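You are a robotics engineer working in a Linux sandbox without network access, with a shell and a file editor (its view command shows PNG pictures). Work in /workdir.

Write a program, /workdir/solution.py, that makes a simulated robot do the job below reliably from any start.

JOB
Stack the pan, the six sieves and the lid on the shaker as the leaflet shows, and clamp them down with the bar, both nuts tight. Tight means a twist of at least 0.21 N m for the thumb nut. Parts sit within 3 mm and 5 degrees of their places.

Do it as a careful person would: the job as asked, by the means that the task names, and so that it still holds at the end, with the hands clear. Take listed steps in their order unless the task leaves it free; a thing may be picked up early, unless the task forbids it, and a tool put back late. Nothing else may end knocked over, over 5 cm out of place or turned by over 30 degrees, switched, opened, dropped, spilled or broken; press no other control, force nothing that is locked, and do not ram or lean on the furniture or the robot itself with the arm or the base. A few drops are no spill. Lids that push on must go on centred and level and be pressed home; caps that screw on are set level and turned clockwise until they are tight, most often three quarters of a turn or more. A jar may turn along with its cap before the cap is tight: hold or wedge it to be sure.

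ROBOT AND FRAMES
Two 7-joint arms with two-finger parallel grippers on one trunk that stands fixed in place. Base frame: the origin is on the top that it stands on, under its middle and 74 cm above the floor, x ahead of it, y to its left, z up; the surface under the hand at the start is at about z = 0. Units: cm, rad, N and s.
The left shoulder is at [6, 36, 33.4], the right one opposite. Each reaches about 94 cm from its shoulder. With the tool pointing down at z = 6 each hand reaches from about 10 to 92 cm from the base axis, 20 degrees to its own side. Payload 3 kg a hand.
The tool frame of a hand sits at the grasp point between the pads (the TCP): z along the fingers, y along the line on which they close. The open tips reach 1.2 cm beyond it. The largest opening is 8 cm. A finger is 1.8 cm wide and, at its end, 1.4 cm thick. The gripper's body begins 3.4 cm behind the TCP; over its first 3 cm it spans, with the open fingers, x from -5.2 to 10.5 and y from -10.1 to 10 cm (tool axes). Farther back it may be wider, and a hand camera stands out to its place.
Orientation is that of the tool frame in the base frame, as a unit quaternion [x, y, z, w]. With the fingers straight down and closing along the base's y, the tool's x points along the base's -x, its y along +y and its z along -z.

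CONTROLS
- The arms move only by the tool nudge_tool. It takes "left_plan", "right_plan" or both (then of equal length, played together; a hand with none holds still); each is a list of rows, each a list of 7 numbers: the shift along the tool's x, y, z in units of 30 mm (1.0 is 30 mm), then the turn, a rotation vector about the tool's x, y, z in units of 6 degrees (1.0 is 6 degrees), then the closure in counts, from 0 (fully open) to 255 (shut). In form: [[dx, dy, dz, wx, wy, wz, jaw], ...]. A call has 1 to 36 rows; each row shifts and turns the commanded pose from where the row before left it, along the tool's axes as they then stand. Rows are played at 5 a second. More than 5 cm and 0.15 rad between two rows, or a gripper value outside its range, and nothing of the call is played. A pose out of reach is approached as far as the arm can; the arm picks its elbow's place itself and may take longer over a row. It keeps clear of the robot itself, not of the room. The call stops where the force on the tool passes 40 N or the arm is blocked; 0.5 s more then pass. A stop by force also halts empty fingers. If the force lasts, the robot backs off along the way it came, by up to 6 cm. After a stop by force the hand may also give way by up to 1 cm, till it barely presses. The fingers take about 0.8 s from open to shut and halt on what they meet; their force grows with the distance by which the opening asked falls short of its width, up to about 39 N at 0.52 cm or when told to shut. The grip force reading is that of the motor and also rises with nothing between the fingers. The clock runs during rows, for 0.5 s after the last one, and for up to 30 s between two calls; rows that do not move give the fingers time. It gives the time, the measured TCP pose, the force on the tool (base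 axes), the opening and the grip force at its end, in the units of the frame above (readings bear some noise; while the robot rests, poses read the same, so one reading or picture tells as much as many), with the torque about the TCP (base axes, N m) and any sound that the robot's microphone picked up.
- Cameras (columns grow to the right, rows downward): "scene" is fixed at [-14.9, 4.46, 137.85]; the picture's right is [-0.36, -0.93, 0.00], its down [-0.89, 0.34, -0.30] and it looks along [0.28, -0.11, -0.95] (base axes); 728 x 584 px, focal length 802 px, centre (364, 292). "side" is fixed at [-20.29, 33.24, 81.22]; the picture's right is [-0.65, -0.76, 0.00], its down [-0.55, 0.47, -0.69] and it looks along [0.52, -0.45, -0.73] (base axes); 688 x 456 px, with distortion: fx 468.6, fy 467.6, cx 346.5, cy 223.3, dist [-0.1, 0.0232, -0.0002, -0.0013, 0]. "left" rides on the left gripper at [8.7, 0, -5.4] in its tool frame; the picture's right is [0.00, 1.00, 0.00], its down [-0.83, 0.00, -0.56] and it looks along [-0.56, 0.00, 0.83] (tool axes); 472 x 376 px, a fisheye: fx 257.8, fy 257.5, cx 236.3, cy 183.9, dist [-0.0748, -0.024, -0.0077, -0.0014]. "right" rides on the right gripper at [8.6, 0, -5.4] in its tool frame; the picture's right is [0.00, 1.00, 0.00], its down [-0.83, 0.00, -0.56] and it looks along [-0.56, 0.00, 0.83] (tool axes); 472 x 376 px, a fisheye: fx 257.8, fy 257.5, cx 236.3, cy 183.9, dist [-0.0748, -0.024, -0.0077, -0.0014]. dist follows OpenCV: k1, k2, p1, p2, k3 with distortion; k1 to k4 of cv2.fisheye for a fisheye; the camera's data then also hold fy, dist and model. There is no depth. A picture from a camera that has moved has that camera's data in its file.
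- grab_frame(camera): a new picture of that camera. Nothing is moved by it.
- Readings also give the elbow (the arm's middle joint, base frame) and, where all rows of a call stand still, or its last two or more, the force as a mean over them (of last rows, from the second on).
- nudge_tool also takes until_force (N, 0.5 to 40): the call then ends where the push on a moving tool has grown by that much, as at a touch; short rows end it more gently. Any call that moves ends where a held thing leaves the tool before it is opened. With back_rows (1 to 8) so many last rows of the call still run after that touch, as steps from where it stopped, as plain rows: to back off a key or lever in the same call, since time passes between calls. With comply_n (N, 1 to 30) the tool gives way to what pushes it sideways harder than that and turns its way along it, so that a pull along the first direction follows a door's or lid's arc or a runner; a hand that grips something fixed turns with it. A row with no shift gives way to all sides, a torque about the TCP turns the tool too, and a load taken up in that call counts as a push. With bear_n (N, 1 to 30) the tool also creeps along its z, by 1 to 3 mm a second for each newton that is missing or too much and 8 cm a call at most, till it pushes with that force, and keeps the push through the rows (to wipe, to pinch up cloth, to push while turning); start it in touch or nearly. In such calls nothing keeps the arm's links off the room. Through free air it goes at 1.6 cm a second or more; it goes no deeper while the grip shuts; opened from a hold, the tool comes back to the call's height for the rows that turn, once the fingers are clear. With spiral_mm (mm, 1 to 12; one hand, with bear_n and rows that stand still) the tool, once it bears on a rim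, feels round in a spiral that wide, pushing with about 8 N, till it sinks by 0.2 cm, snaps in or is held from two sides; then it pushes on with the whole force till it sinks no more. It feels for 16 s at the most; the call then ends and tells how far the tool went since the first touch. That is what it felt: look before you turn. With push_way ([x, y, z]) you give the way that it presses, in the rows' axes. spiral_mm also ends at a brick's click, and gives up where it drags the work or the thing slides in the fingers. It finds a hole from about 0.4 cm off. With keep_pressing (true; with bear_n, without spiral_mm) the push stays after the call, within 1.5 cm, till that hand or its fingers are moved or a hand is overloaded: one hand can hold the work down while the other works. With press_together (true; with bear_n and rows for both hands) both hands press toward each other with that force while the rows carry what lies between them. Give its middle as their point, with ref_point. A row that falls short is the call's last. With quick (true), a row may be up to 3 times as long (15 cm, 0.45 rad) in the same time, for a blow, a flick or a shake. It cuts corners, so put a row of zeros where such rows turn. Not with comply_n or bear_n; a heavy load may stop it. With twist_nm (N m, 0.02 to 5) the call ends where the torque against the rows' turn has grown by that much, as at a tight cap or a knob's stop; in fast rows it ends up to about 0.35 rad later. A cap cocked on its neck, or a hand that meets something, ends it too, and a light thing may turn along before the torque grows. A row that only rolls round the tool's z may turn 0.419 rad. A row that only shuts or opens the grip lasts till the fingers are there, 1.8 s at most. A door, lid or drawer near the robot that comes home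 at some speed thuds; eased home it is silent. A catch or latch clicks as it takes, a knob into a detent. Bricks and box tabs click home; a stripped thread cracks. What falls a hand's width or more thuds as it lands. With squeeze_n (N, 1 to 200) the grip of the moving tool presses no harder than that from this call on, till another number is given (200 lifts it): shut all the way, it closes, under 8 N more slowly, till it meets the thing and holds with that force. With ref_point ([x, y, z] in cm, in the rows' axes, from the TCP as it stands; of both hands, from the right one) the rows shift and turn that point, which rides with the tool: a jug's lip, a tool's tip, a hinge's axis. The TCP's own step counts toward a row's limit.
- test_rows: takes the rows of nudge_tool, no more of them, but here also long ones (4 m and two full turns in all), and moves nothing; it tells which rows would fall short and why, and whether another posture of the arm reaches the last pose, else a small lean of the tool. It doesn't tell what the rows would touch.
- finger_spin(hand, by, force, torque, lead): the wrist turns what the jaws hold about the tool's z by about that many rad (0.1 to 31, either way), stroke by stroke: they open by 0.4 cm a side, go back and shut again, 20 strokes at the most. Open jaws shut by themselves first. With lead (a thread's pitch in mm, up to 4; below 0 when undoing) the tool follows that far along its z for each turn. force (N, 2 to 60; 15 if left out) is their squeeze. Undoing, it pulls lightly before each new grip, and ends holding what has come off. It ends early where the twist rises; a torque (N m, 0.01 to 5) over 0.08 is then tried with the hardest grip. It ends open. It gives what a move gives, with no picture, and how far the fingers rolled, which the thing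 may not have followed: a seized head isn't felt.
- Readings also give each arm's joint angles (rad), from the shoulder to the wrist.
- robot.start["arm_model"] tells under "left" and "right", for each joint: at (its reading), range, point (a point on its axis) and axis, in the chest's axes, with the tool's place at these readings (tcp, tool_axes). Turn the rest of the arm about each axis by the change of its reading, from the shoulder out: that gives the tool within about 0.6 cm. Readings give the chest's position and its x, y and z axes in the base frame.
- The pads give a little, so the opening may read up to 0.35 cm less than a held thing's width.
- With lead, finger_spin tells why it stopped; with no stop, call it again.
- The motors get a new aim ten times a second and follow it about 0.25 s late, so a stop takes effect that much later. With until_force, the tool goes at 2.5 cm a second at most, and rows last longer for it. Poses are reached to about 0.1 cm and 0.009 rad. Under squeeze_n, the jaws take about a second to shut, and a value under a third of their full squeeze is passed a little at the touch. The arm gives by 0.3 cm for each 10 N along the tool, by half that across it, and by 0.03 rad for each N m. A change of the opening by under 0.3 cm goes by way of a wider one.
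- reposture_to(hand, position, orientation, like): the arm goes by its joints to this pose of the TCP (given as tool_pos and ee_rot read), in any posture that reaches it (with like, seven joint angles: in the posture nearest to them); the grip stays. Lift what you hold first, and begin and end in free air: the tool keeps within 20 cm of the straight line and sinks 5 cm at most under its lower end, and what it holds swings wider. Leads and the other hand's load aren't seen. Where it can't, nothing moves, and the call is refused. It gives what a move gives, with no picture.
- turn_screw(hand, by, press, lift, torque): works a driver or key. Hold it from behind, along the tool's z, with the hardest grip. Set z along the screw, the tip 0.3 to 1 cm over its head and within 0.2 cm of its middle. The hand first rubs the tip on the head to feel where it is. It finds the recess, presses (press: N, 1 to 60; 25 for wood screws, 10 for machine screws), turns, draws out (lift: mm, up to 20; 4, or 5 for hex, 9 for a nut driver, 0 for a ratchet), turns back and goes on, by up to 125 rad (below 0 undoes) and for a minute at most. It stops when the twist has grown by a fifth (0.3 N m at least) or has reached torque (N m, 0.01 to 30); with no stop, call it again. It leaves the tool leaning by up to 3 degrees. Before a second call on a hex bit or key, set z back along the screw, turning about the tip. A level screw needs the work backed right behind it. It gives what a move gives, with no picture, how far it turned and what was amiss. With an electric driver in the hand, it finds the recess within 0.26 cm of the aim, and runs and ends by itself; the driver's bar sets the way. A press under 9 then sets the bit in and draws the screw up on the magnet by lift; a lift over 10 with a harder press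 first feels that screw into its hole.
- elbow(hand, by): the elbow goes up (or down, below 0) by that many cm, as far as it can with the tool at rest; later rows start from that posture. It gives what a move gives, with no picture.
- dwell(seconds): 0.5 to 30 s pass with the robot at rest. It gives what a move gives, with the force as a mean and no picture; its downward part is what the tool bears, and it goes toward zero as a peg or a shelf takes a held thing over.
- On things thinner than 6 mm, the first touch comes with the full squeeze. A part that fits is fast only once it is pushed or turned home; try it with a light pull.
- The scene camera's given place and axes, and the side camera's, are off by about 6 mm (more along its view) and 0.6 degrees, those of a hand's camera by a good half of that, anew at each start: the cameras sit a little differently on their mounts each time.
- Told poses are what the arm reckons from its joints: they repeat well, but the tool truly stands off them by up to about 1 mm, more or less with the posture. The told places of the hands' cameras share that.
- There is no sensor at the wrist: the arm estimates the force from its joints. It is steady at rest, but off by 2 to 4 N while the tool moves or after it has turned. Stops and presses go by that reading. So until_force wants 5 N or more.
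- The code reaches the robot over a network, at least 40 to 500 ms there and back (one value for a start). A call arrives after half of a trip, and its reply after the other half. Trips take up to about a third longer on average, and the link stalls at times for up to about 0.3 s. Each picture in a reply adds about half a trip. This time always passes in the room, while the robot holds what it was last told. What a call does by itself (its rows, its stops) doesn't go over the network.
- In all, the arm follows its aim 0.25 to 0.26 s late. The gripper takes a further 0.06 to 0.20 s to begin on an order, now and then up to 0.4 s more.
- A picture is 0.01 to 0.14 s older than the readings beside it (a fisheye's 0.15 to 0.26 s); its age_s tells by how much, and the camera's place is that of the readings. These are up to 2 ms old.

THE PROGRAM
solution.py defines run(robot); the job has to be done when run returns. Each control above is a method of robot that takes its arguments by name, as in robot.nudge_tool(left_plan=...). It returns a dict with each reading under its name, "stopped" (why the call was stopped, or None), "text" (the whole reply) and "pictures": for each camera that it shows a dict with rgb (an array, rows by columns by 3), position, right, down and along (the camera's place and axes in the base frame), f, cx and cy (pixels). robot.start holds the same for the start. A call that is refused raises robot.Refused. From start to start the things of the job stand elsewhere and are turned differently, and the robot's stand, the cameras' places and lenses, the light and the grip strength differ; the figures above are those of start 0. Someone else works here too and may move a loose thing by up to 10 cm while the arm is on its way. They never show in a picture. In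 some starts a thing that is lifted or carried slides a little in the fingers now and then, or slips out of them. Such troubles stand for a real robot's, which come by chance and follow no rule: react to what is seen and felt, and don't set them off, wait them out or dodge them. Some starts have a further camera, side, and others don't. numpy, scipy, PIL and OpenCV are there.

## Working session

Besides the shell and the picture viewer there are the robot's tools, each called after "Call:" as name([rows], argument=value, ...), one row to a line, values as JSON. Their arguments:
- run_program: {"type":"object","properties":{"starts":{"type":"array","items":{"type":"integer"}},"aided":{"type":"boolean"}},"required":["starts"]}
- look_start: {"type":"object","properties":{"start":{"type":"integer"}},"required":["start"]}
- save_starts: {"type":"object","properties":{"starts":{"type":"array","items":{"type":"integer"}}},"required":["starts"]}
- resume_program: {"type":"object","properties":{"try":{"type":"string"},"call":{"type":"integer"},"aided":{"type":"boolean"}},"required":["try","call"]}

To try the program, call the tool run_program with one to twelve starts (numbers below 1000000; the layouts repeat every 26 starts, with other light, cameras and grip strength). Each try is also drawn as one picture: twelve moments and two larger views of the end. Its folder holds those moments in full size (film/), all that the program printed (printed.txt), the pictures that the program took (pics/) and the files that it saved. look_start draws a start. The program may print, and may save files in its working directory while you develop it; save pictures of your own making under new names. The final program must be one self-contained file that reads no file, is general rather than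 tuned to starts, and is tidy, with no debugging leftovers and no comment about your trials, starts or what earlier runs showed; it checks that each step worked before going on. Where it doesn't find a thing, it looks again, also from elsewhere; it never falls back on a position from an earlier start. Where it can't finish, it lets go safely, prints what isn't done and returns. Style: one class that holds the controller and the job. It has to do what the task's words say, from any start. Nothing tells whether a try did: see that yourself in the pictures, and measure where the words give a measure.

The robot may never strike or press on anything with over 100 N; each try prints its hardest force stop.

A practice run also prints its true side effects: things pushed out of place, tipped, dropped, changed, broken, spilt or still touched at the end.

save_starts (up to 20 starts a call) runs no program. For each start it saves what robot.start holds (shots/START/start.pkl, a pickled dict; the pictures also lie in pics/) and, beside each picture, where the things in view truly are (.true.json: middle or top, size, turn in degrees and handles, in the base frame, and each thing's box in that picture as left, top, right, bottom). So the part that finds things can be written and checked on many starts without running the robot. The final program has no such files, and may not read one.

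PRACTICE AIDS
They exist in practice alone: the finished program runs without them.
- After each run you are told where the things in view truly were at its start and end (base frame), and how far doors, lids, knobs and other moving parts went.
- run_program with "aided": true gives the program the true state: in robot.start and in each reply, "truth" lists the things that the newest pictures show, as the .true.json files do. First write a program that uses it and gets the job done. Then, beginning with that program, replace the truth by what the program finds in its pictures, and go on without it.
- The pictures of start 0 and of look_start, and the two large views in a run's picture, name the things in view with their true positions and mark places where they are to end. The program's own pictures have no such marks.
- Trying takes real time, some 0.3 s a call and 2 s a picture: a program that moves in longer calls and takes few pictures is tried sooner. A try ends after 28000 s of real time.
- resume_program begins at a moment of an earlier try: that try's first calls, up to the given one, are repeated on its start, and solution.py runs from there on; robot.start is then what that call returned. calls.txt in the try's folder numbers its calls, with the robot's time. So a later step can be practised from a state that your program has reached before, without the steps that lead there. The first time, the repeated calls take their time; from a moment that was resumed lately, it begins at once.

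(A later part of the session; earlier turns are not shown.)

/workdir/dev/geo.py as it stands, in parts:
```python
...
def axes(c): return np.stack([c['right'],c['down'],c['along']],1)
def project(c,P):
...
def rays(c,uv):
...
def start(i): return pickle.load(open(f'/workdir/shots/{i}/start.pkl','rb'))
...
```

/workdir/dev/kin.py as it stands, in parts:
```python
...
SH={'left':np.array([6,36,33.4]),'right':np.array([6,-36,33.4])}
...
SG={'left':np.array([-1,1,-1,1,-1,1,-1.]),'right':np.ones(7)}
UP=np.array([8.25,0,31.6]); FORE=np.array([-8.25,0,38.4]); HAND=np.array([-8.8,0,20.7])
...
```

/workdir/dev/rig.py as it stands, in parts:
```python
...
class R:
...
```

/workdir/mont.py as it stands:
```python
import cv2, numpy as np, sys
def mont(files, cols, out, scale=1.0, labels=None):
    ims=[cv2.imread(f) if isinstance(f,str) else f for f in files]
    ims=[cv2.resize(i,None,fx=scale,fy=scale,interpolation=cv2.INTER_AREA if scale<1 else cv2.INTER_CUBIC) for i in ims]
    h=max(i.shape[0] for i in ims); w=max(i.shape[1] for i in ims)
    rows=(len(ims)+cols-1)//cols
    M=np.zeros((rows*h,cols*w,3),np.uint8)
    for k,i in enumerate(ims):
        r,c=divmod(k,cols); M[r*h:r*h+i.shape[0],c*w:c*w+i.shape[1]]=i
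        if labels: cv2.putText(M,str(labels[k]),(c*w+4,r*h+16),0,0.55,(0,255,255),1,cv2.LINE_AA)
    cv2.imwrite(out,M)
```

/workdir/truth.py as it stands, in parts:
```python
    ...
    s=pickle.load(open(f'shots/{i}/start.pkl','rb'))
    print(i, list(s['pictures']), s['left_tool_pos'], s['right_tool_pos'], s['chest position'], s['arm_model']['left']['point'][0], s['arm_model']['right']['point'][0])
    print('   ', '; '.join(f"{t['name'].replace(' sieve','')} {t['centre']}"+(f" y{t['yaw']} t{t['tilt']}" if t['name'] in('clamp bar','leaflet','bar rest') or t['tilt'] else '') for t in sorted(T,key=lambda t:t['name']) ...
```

View /workdir/v/a.png

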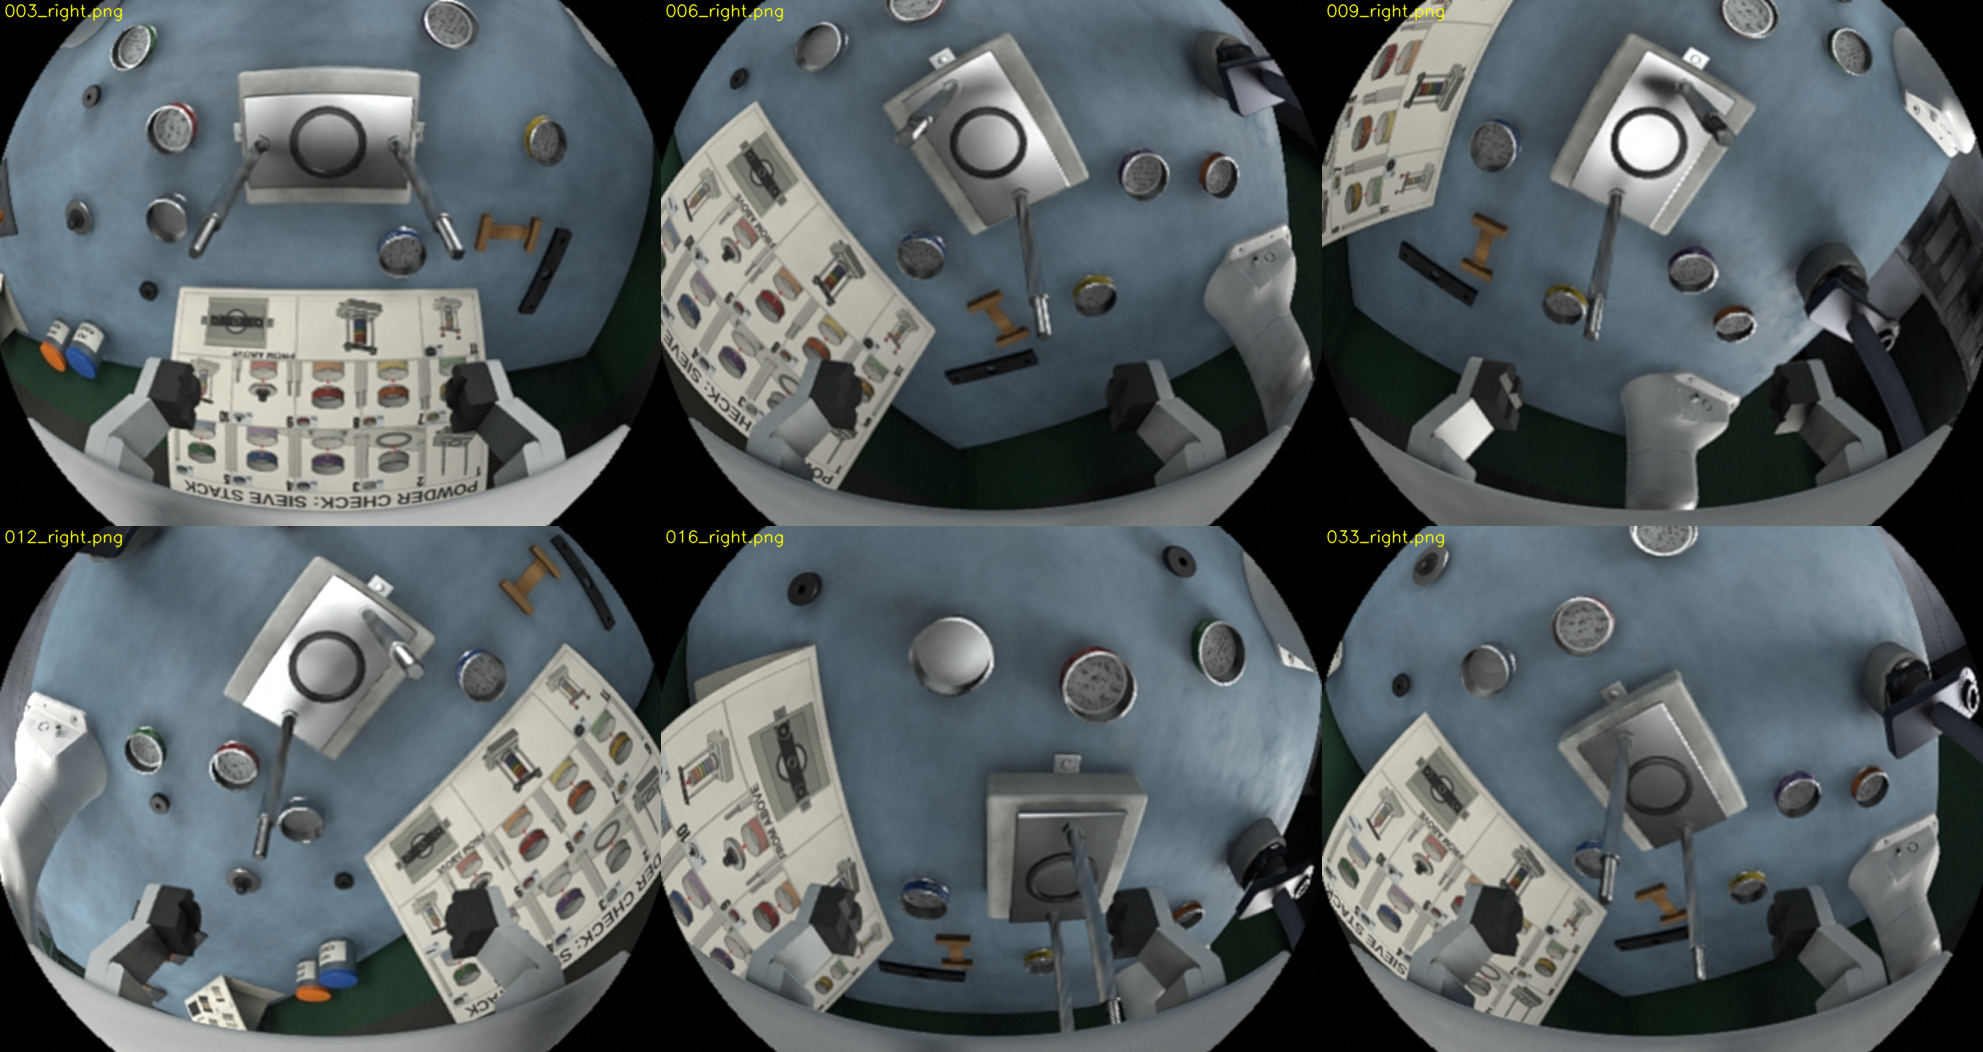

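View /workdir/v/b.png

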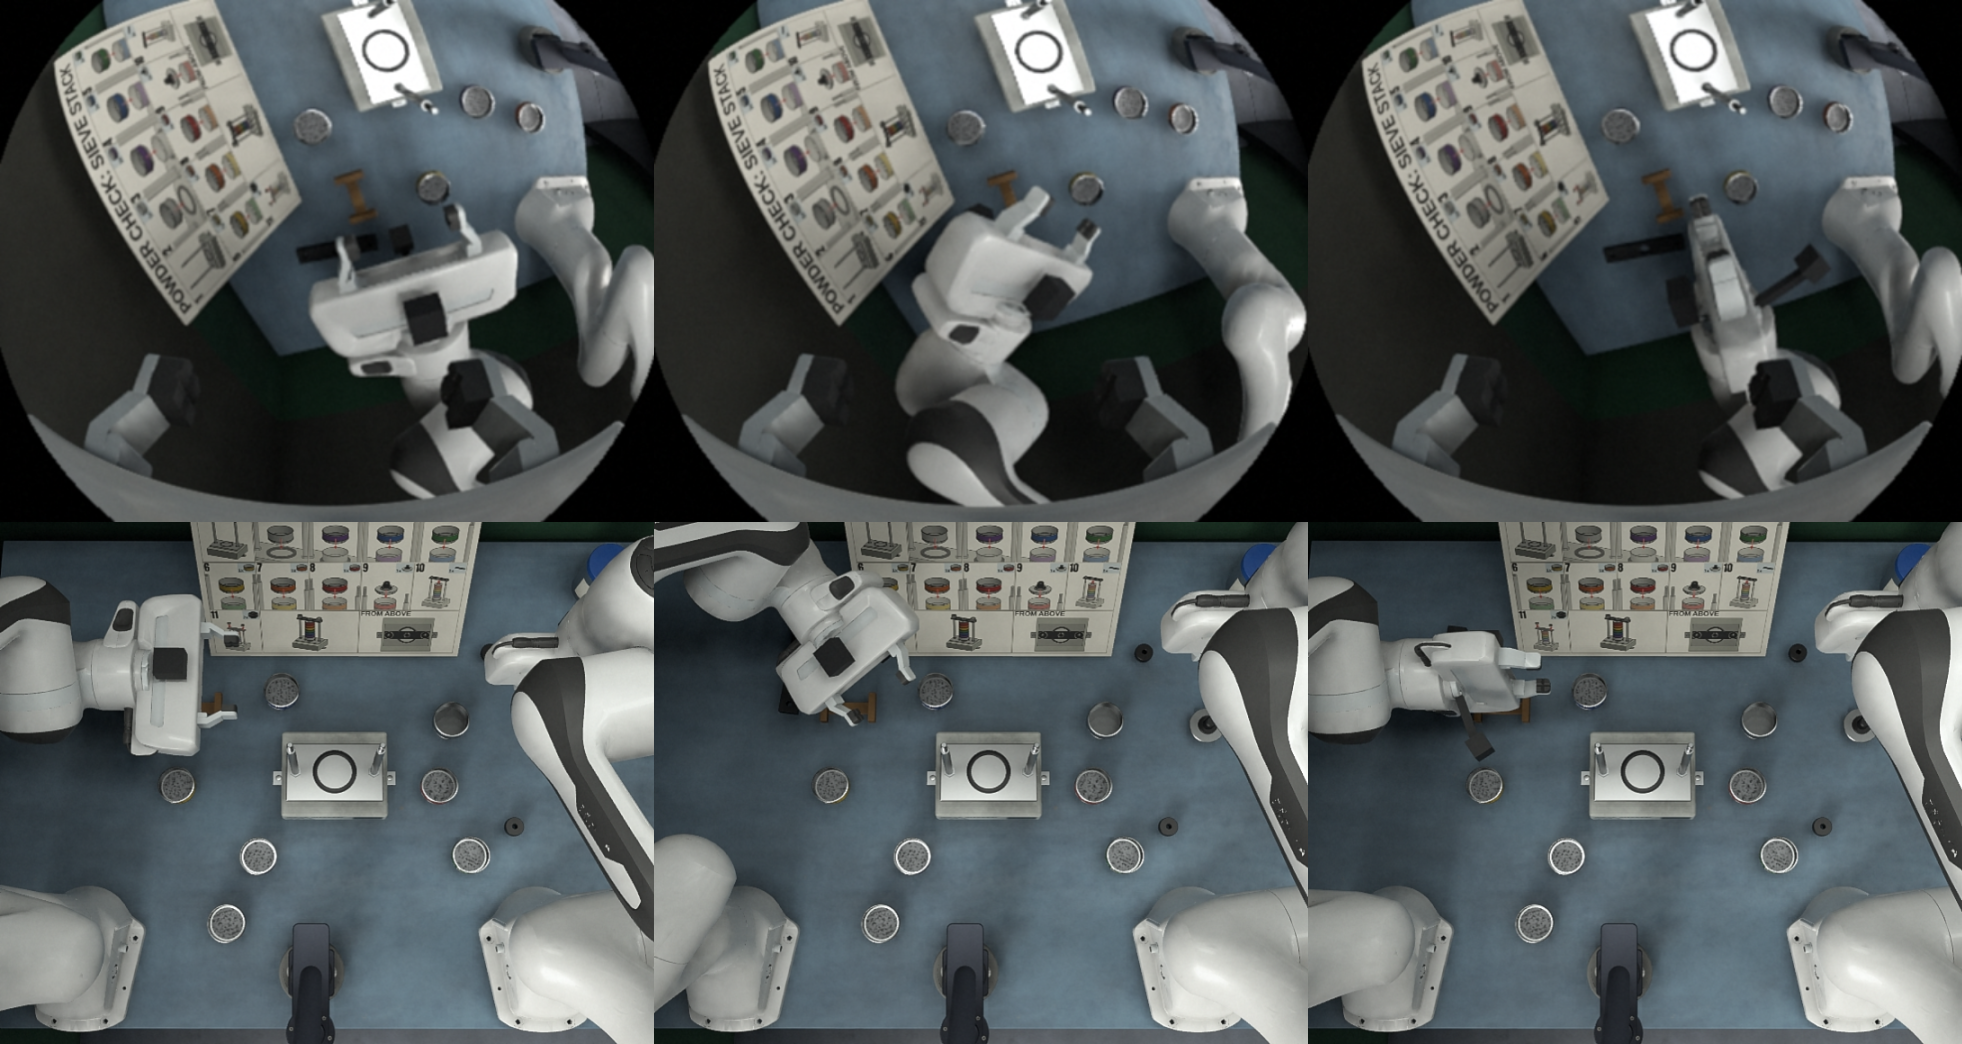

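```bash
cd /workdir/dev; cat > ba.py <<'E'
from geo import *
from scipy.optimize import least_squares
import time
np.set_printoptions(precision=3,suppress=True,linewidth=150)
def adj(c,m):
    A=axes(c); B=A@Rot.from_rotvec(m[3:]).as_matrix(); d=dict(c)
    d['position']=c['position']+A@m[:3]; d['right'],d['down'],d['along']=B.T; return d
def feats(c):
    g=cv2.cvtColor(c['rgb'],cv2.COLOR_RGB2GRAY)
    v,u=np.mgrid[:g.shape[0],:g.shape[1]]
    mask=((np.hypot(u-c['cx'],v-c['cy'])<225)&(v<335)&~((v>238)&(abs(u-c['cx'])>85))).astype(np.uint8)
    k,d=cv2.SIFT_create(contrastThreshold=0.008,enable_precise_upscale=True).detectAndCompute(g,mask)
    d=np.sqrt(d/d.sum(1,keepdims=True))
    return np.array([p.pt for p in k]),d,np.array([p.size for p in k])
def pairs(cams,off=0.0):
    F=[feats(c) for c in cams]; D=[rays(c,f[0]+off) for c,f in zip(cams,F)]; out=[]
    for i in range(len(cams)):
        for j in range(i):
            b=cams[j]['position']-cams[i]['position']
            if np.linalg.norm(b)<3: continue
            n=np.cross(D[i],b); n/=np.linalg.norm(n,axis=1,keepdims=True)
            S=F[i][1]@F[j][1].T; S[np.abs(n@D[j].T)>0.05]=0
            a=S.argmax(1); s=np.sort(S,1)[:,-2:]; d=np.sqrt(np.maximum(2-2*s,0))
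            ok=(S.argmax(0)[a]==np.arange(len(a)))&(d[:,1]<0.75*d[:,0])&(d[:,1]<0.5)&(F[i][2]<9)
            for k in np.nonzero(ok)[0]: out.append((i,j,D[i][k]@axes(cams[i]),D[j][a[k]]@axes(cams[j])))
    return [np.array(x) for x in zip(*out)]
def resid(m,cams,P,ret=False):
    i,j,a,b=P
    A=np.array([axes(c) for c in cams]); O=np.array([c['position'] for c in cams])+A@m[:3]; A=A@Rot.from_rotvec(m[3:6]).as_matrix()
    da=np.einsum('nij,nj->ni',A[i],a); db=np.einsum('nij,nj->ni',A[j],b); t=O[j]-O[i]
    na=np.cross(da,t); nb=np.cross(db,t)
    r=(na*db).sum(1)/np.sqrt((na*na).sum(1)+(nb*nb).sum(1))*258
    if ret:
        n=np.cross(da,db); s=(np.cross(t,db)*n).sum(1)/(n*n).sum(1); return r,O[i]+da*s[:,None]
    return r
def calib(cams,off=0.0,verbose=True):
    P=pairs(cams,off); m=np.zeros(6)
    for sc in (2,0.7,0.3):
        o=least_squares(lambda m:np.r_[resid(m,cams,P),m[:3]/0.35*.2,m[3:]/0.006*.2],m,loss='cauchy',f_scale=sc,x_scale=[1,1,1,.02,.02,.02]); m=o.x
    r=resid(m,cams,P)
    if verbose: print(len(r),'n<.5',(abs(r)<.5).sum(),'med',np.median(abs(r)).round(3),'med0',np.median(abs(resid(m*0,cams,P))).round(2),'tool t',axes(cams[0])@m[:3],'deg',np.degrees(m[3:]))
    return m,P
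if __name__=='__main__':
    L=pickle.load(open('../runs/005_start4/log.pkl','rb'))
    cams=[l[1] for l in L if l[0]=='right'][:11]
    for off in (-.5,0,.5): 
        t=time.time(); m,P=calib(cams,off); print(time.time()-t)
    calib(cams[:4]); calib(cams[:5]); calib(cams[:1]+cams[4:]); calib(cams[:3]+cams[10:])
E
python3 ba.py
```

```text
2055 n<.5 1259 med 0.35 med0 1.67 tool t [-0.185  0.249 -0.444] deg [-0.175  0.411 -0.17 ]
1.2818689346313477
2058 n<.5 1262 med 0.344 med0 1.43 tool t [-0.199  0.241 -0.381] deg [-0.08   0.304 -0.183]
1.0823874473571777
2053 n<.5 1251 med 0.341 med0 1.13 tool t [-0.206  0.241 -0.395] deg [ 0.018  0.182 -0.185]
1.2952852249145508
789 n<.5 558 med 0.272 med0 1.5 tool t [-0.092  0.258  0.132] deg [-0.051  0.164  0.102]
1011 n<.5 688 med 0.279 med0 1.47 tool t [-0.187  0.197  0.138] deg [-0.045  0.438 -0.336]
640 n<.5 349 med 0.413 med0 1.29 tool t [-0.196  0.245 -0.284] deg [-0.099  0.254 -0.223]
699 n<.5 454 med 0.312 med0 1.3 tool t [-0.204  0.292 -0.019] deg [-0.029  0.156  0.086]
```

```bash
cd /workdir/dev; cat > t3.py <<'E'
from ba import *
import sys; sys.path.insert(0,'..')
from mont import mont
L=pickle.load(open('../runs/005_start4/log.pkl','rb'))
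cams=[l[1] for l in L if l[0]=='right'][:11]
m,P=calib(cams); cams=[adj(c,m) for c in cams]
r,X=resid(m*0,cams,P,True); ok=(abs(r)<.3)&(X[:,0]<50)&(abs(X[:,2])<2); print(np.histogram(X[ok,2],np.arange(-2,2,.2)))
pickle.dump(cams,open('cams4.pkl','wb'))
def view(c,P,half,n=400):
    # virtual upright pinhole view aimed at P
    a=np.array(P)-c['position']; d=np.linalg.norm(a); a/=d; rt=np.cross(a,[0,0,1]); rt/=np.linalg.norm(rt); dn=np.cross(a,rt)
    g=np.linspace(-half,half,n); U,V=np.meshgrid(g,g)
    uv=project(c,np.array(P)+U[...,None]*rt+V[...,None]*dn).astype(np.float32)
    return cv2.remap(c['rgb'],uv[...,0],uv[...,1],cv2.INTER_CUBIC)[:,:,::-1]
ims=[view(cams[k],P,h) for k,P,h in [(8,[29.5,-20.6,1.3],4.5),(6,[29.5,-20.6,1.3],4.5),(8,[40.5,-22.8,1.4],4.5),(7,[40.5,-22.8,1.4],4.5),(7,[40,-40.1,1.6],4.5),(9,[40,-40.1,1.6],4.5),(9,[52.6,-29.9,.9],2.5),(8,[22.8,-32.7,.9],2.5),(4,[31,-9.8,22],4),(0,[31,-9.8,22],4),(10,[31,-9.8,22],4),(5,[31,-3.5,5],9)]]
mont(ims,4,'../v/a.png')
E
python3 t3.py
```

```text
2058 n<.5 1262 med 0.344 med0 1.43 tool t [-0.199  0.241 -0.381] deg [-0.08   0.304 -0.183]
(array([ 0,  0,  1,  1,  1,  2,  3,  8, 11, 11, 12, 26, 44, 17,  2,  4,  4,  4,  6]), array([-2. , -1.8, -1.6, -1.4, -1.2, -1. , -0.8, -0.6, -0.4, -0.2, -0. ,  0.2,  0.4,  0.6,  0.8,  1. ,  1.2,  1.4,  1.6,  1.8]))
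```

View /workdir/v/a.png

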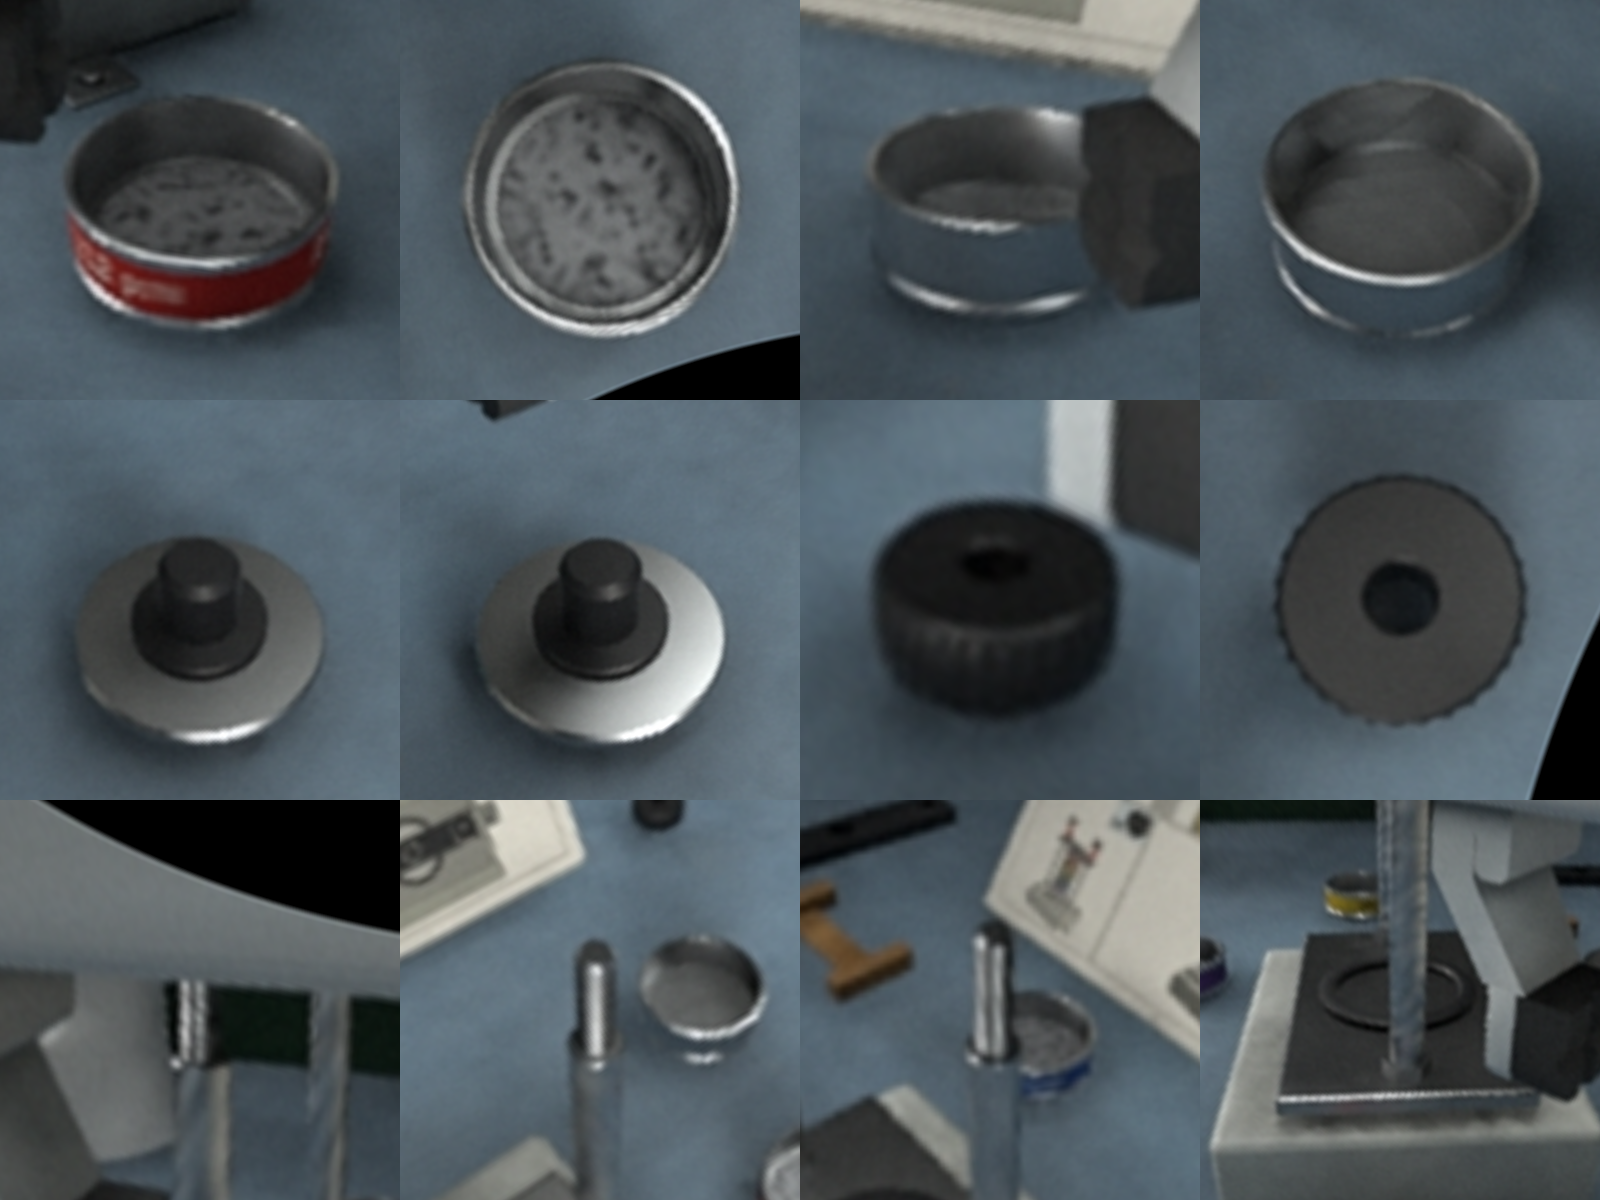

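```bash
cd /workdir/dev; cat > t4.py <<'E'
from ba import *
import kin
import sys; sys.path.insert(0,'..')
from mont import mont
L=pickle.load(open('../runs/005_start4/log.pkl','rb'))
cams=[l[1] for l in L if l[0]=='right'][:11]
m,P=calib(cams)
def plane(c,s,ax,off=0,S=22):
    p=np.array(s['left_tool_pos']); R=Rot.from_quat(s['left_ee_rot']).as_matrix()
    Z,U=np.meshgrid(np.arange(-32,3,1/S),np.arange(-14,14,1/S))
    Pt=np.zeros(Z.shape+(3,)); Pt[...,2]=Z; Pt[...,ax]=U; Pt[...,1-ax]=off
    uv=project(c,p+Pt@R.T).astype(np.float32)
    im=cv2.remap(c['rgb'],uv[...,0],uv[...,1],cv2.INTER_CUBIC)[:,:,::-1].copy()
    im=(255*(im/255.)**.7).astype(np.uint8); o=im.copy()
    for z in range(-32,3,2): cv2.line(o,((z+32)*S,0),((z+32)*S,28*S),(0,255,255)); cv2.putText(im,str(z),((z+32)*S,12),0,.4,(0,0,255))
    for u in range(-14,14,2): cv2.line(o,(0,(u+14)*S),(35*S,(u+14)*S),(0,255,255)); cv2.putText(im,str(u),(0,(u+14)*S),0,.4,(0,0,255))
    print('cam in tool',(c['position']-p)@R)
    return cv2.addWeighted(im,.75,o,.25,0)
sc=[l for l in L if l[0]=='scene']; rt=[l for l in L if l[0]=='right'][11:]
mont([plane(sc[0][1],sc[0][2],1),plane(sc[2][1],sc[2][2],0),plane(adj(rt[0][1],m),rt[0][2],1),plane(adj(rt[2][1],m),rt[2][2],0)],2,'../v/a.png')
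E
python3 t4.py
```

```text
2058 n<.5 1262 med 0.344 med0 1.43 tool t [-0.199  0.241 -0.381] deg [-0.08   0.304 -0.183]
cam in tool [-85.295 -29.365  12.469]
cam in tool [ 29.252 -85.316  12.   ]
cam in tool [-25.008   0.755  16.252]
cam in tool [ -0.834 -24.847  16.3  ]
```

View /workdir/v/a.png

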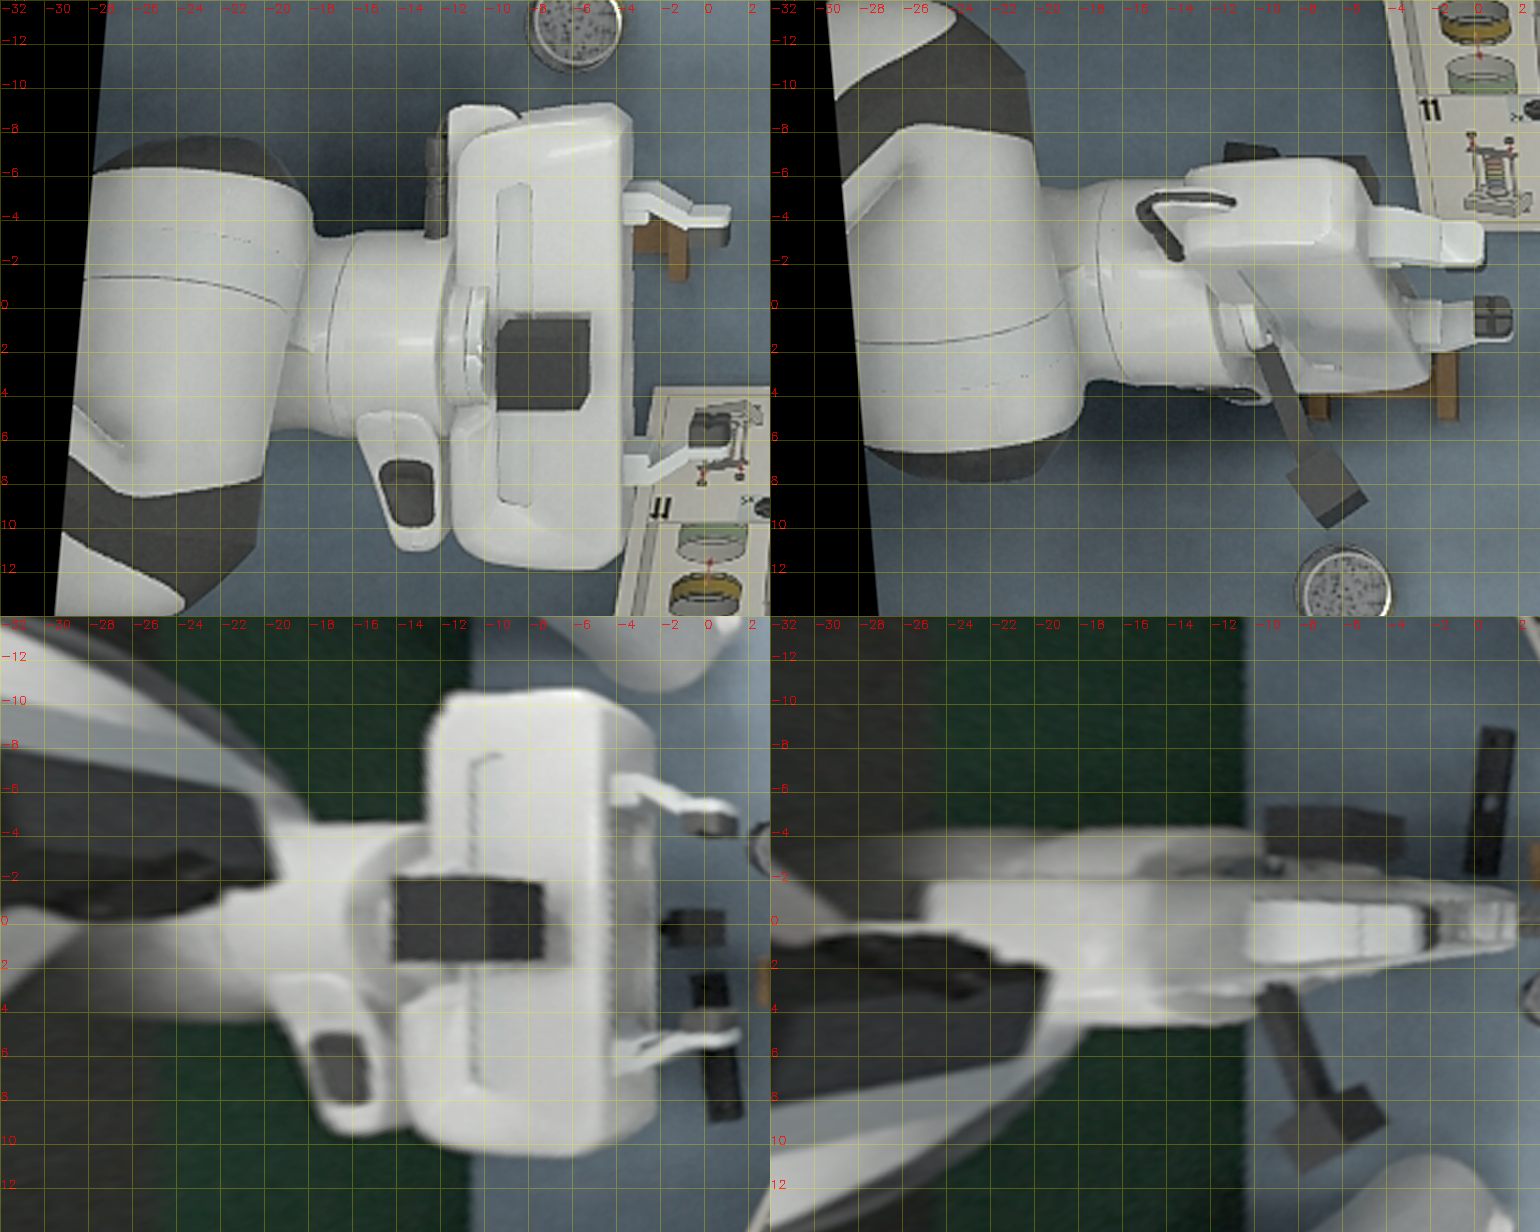

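```bash
cd /workdir/dev; cat > t5.py <<'E'
from geo import *
from kin import *
import sys; sys.path.insert(0,'..')
from mont import mont
ARM=[
 [(0,0,-14,5.7),(0,-3,-7,5.9),(0,-7,0,6.2)],
 [(0,7,0,6.2),(0,0,0,5.7),(0,3,7,5.9),(0,0,14,5.7),(0,0,20,5.6)],
 [(2,1.5,25,5.8),(5,4,29,5.8),(8.25,5.5,31.6,6)],
 [(0,-5.5,0,6),(0,0,0,5.6),(-4,-3.5,4,5.8),(-8.25,0,10,5.6)],
 [(0,0,-24,5.6),(0,1,-20,5.4),(0,5,-16,4),(0,7.5,-11,3.6),(0,8,-6,4.2),(0,8,0,5.4)],
 [(0,0,0,5.2),(0,4,0,5.2),(-4.4,0,0,5.2),(-8.8,0,-4,4.6),(-8.8,0,0,4.6),(-8.8,0,4,4.5)],
 [(0,0,-14,4.5),(0,6.5,-13,2.8)]+[(0,y,z,r) for y in np.linspace(-8,8,7) for z,r in((-5.4,2.1),(-9.4,2.9))]+[(9,0,-6.4,1.9),(-3.6,0,-7,2.5)]]
def spheres(h,q):
    q=np.asarray(q)*SG[h]; R=np.eye(3); o=SH[h]; out=[]
    for j in range(7):
        R=R@(rz,ry)[j%2](q[j]); a=np.array(ARM[j],float)
        if j==6: o=o+R0@HAND
        out.append(np.c_[o+a[:,:3]@R.T,a[:,3]])
        if j==2: o=o+R@UP
        if j==3: o=o+R@FORE
        R0=R
    return np.concatenate(out)
ims=[]
for i,cn in ((20,'scene'),(20,'side'),(6,'side'),(9,'side'),(17,'scene'),(4,'side')):
    s=start(i); c=s['pictures'][cn]; im=c['rgb'][:,:,::-1].copy()
    S=[spheres(h,s[h+'_joint angles']) for h in SH]+[np.array([(0,0,4,6),(0,0,10,3),(-2,0,10,2),(-5,0,30,2.5),(-8,0,50,2.5),(-11,0,70,2.5),(-14,0,90,2.5),(7,0,10,1),(-10,0,10,1)])]
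    for k,A in enumerate(S):
      for x in A:
        uv=project(c,x[:3]); d=(x[:3]-c['position'])@c['along']
        cv2.circle(im,tuple(uv.round().astype(int).tolist()),int(c['f']*x[3]/d),[(0,0,255),(0,160,0),(0,255,255)][k],1,cv2.LINE_AA)
    ims.append(im[:500])
mont(ims,3,'../v/a.png',.9)
E
python3 t5.py
```

```text
(no output)
```

View /workdir/v/a.png

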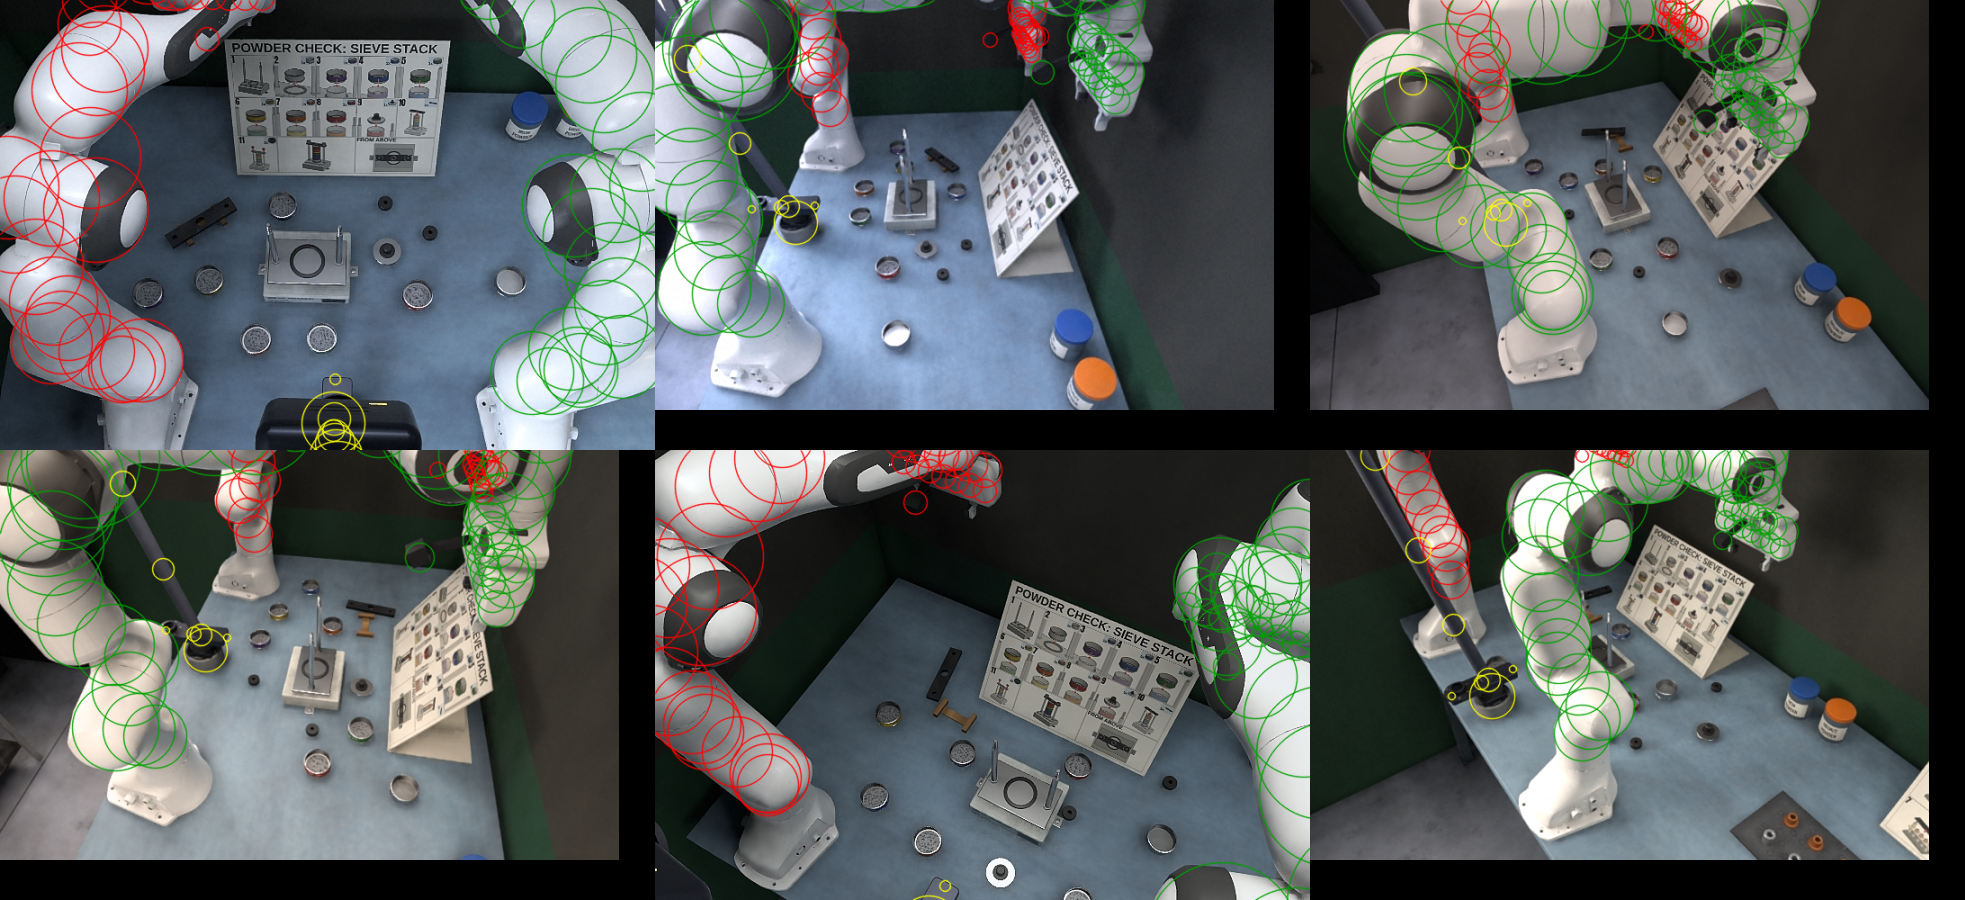

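```bash
cd /workdir/dev; cat > fit.py <<'E'
from geo import *
from scipy.optimize import least_squares
np.set_printoptions(precision=3,suppress=True,linewidth=150)
def circle(x,y,z,r,n=72):
    a=np.arange(n)*2*np.pi/n; e=np.stack([np.cos(a),np.sin(a),0*a],1)
    return np.array([x,y,z])+r*e,e
def sample(img,uv):
    uv=uv.astype(np.float32); return cv2.remap(img,uv[...,0],uv[...,1],cv2.INTER_CUBIC,borderMode=cv2.BORDER_REPLICATE)
def edges(c,P,T,N,reach,pol):
    img=np.log(c['rgb'].astype(np.float32)+12)
    uv=project(c,P); t=project(c,P+.01*T)-uv; n=np.stack([t[:,1],-t[:,0]],1); n/=np.linalg.norm(n,axis=1,keepdims=True)
    n*=np.sign(((project(c,P+.01*N)-uv)*n).sum(1))[:,None]
    s=np.arange(-reach-1,reach+1.01,.25); v=sample(img,uv[:,None]+s[None,:,None]*n[:,None])
    g=v[:,6:]-v[:,:-6]; g=np.linalg.norm(g,axis=2) if pol==0 else pol*g.sum(2)/1.73
    k=g.argmax(1); best=g.max(1); ok=(k>0)&(k<g.shape[1]-1)&(best>.08)&(np.hypot(*(uv-[c['cx'],c['cy']]).T)<228)&(uv[:,1]>2)
    return uv+s[3:-3][k][:,None]*n,n,ok
def fitc(cams,model,x,reaches=(4,2.5,1.5,1.5)):
    x=np.array(x,float)
    for reach in reaches:
        obs=[]
        for c in cams:
            for i,(P,N,pol) in enumerate(model(x)):
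                obs.append((c,i,*edges(c,P,np.cross(N,[0,0,1]),N,reach,pol)))
        def res(x):
            M=model(x); return np.concatenate([((project(c,M[i][0])-e)*n).sum(1)[ok] for c,i,e,n,ok in obs])
        o=least_squares(res,x,loss='cauchy',f_scale=.4); x=o.x
    return x,len(o.fun),np.median(abs(o.fun))
if __name__=='__main__':
    cams=pickle.load(open('cams4.pkl','rb'))
    ring=lambda x:[(*circle(*x[:3],x[3]),-1),(*circle(*x[:3],x[4]),1)]
    print('ring',fitc(cams[:4]+cams[10:],ring,[31,-3.5,5,2.9,3.6]))
    print('ring',fitc(cams[:4],ring,[31,-3.5,5,2.9,3.6]))
    for nm,p in (('red',[29.5,-20.6,2.5,2.95]),('pan',[40.5,-22.8,2.7,2.95]),('lid',[40,-40.1,.8,2.95]),('nut',[22.8,-32.7,1.8,1.5]),('nut',[52.6,-29.9,1.8,1.5])):
        print(nm,fitc(cams[4:10],lambda x:[(*circle(*x),0)],p))
E
python3 fit.py; cat > t6.py <<'E'
from fit import *
import sys; sys.path.insert(0,'..')
from mont import mont
cams=pickle.load(open('cams4.pkl','rb'))
def vplane(c,P,w,z0,z1,S=40):
    a=np.array(P+[0])-c['position']; a[2]=0; a/=np.linalg.norm(a); rt=np.cross(a,[0,0,1])
    U,Z=np.meshgrid(np.arange(-w,w,1/S),np.arange(z1,z0,-1/S))
    uv=project(c,np.array(P+[0])+U[...,None]*rt+Z[...,None]*np.array([0,0,1])).astype(np.float32)
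    im=cv2.remap(c['rgb'],uv[...,0],uv[...,1],cv2.INTER_CUBIC)[:,:,::-1].copy()
    for z in range(z0,z1): cv2.line(im,(0,(z1-z)*S),(30,(z1-z)*S),(0,255,255)); cv2.putText(im,str(z),(0,(z1-z)*S),0,.4,(0,0,255)); cv2.circle(im,(int(w*S),(z1-z)*S),1,(0,0,255))
    return im
mont([vplane(cams[k],[31,y],1.8,2,26,36) for y in(-9.8,2.8) for k in (0,1,3,4,10,5)],12,'../v/a.png')
E
python3 t6.py
```

```text
ring (array([30.941, -3.477,  5.556,  2.77 ,  3.442]), 690, np.float64(0.25021214235243483))
ring (array([30.943, -3.478,  5.544,  2.779,  3.438]), 560, np.float64(0.24723330293228477))
red (array([ 29.596, -20.588,   2.139,   2.836]), 270, np.float64(0.5624413115908202))
pan (array([ 40.534, -22.937,   2.4  ,   2.871]), 325, np.float64(0.5085689794051892))
lid (array([ 39.934, -39.938,   0.743,   2.917]), 305, np.float64(0.5822297142692282))
nut (array([ 22.772, -32.697,   1.398,   1.505]), 207, np.float64(0.2600015024505257))
nut (array([ 52.617, -29.853,   1.475,   1.377]), 361, np.float64(0.28113373390816854))
```

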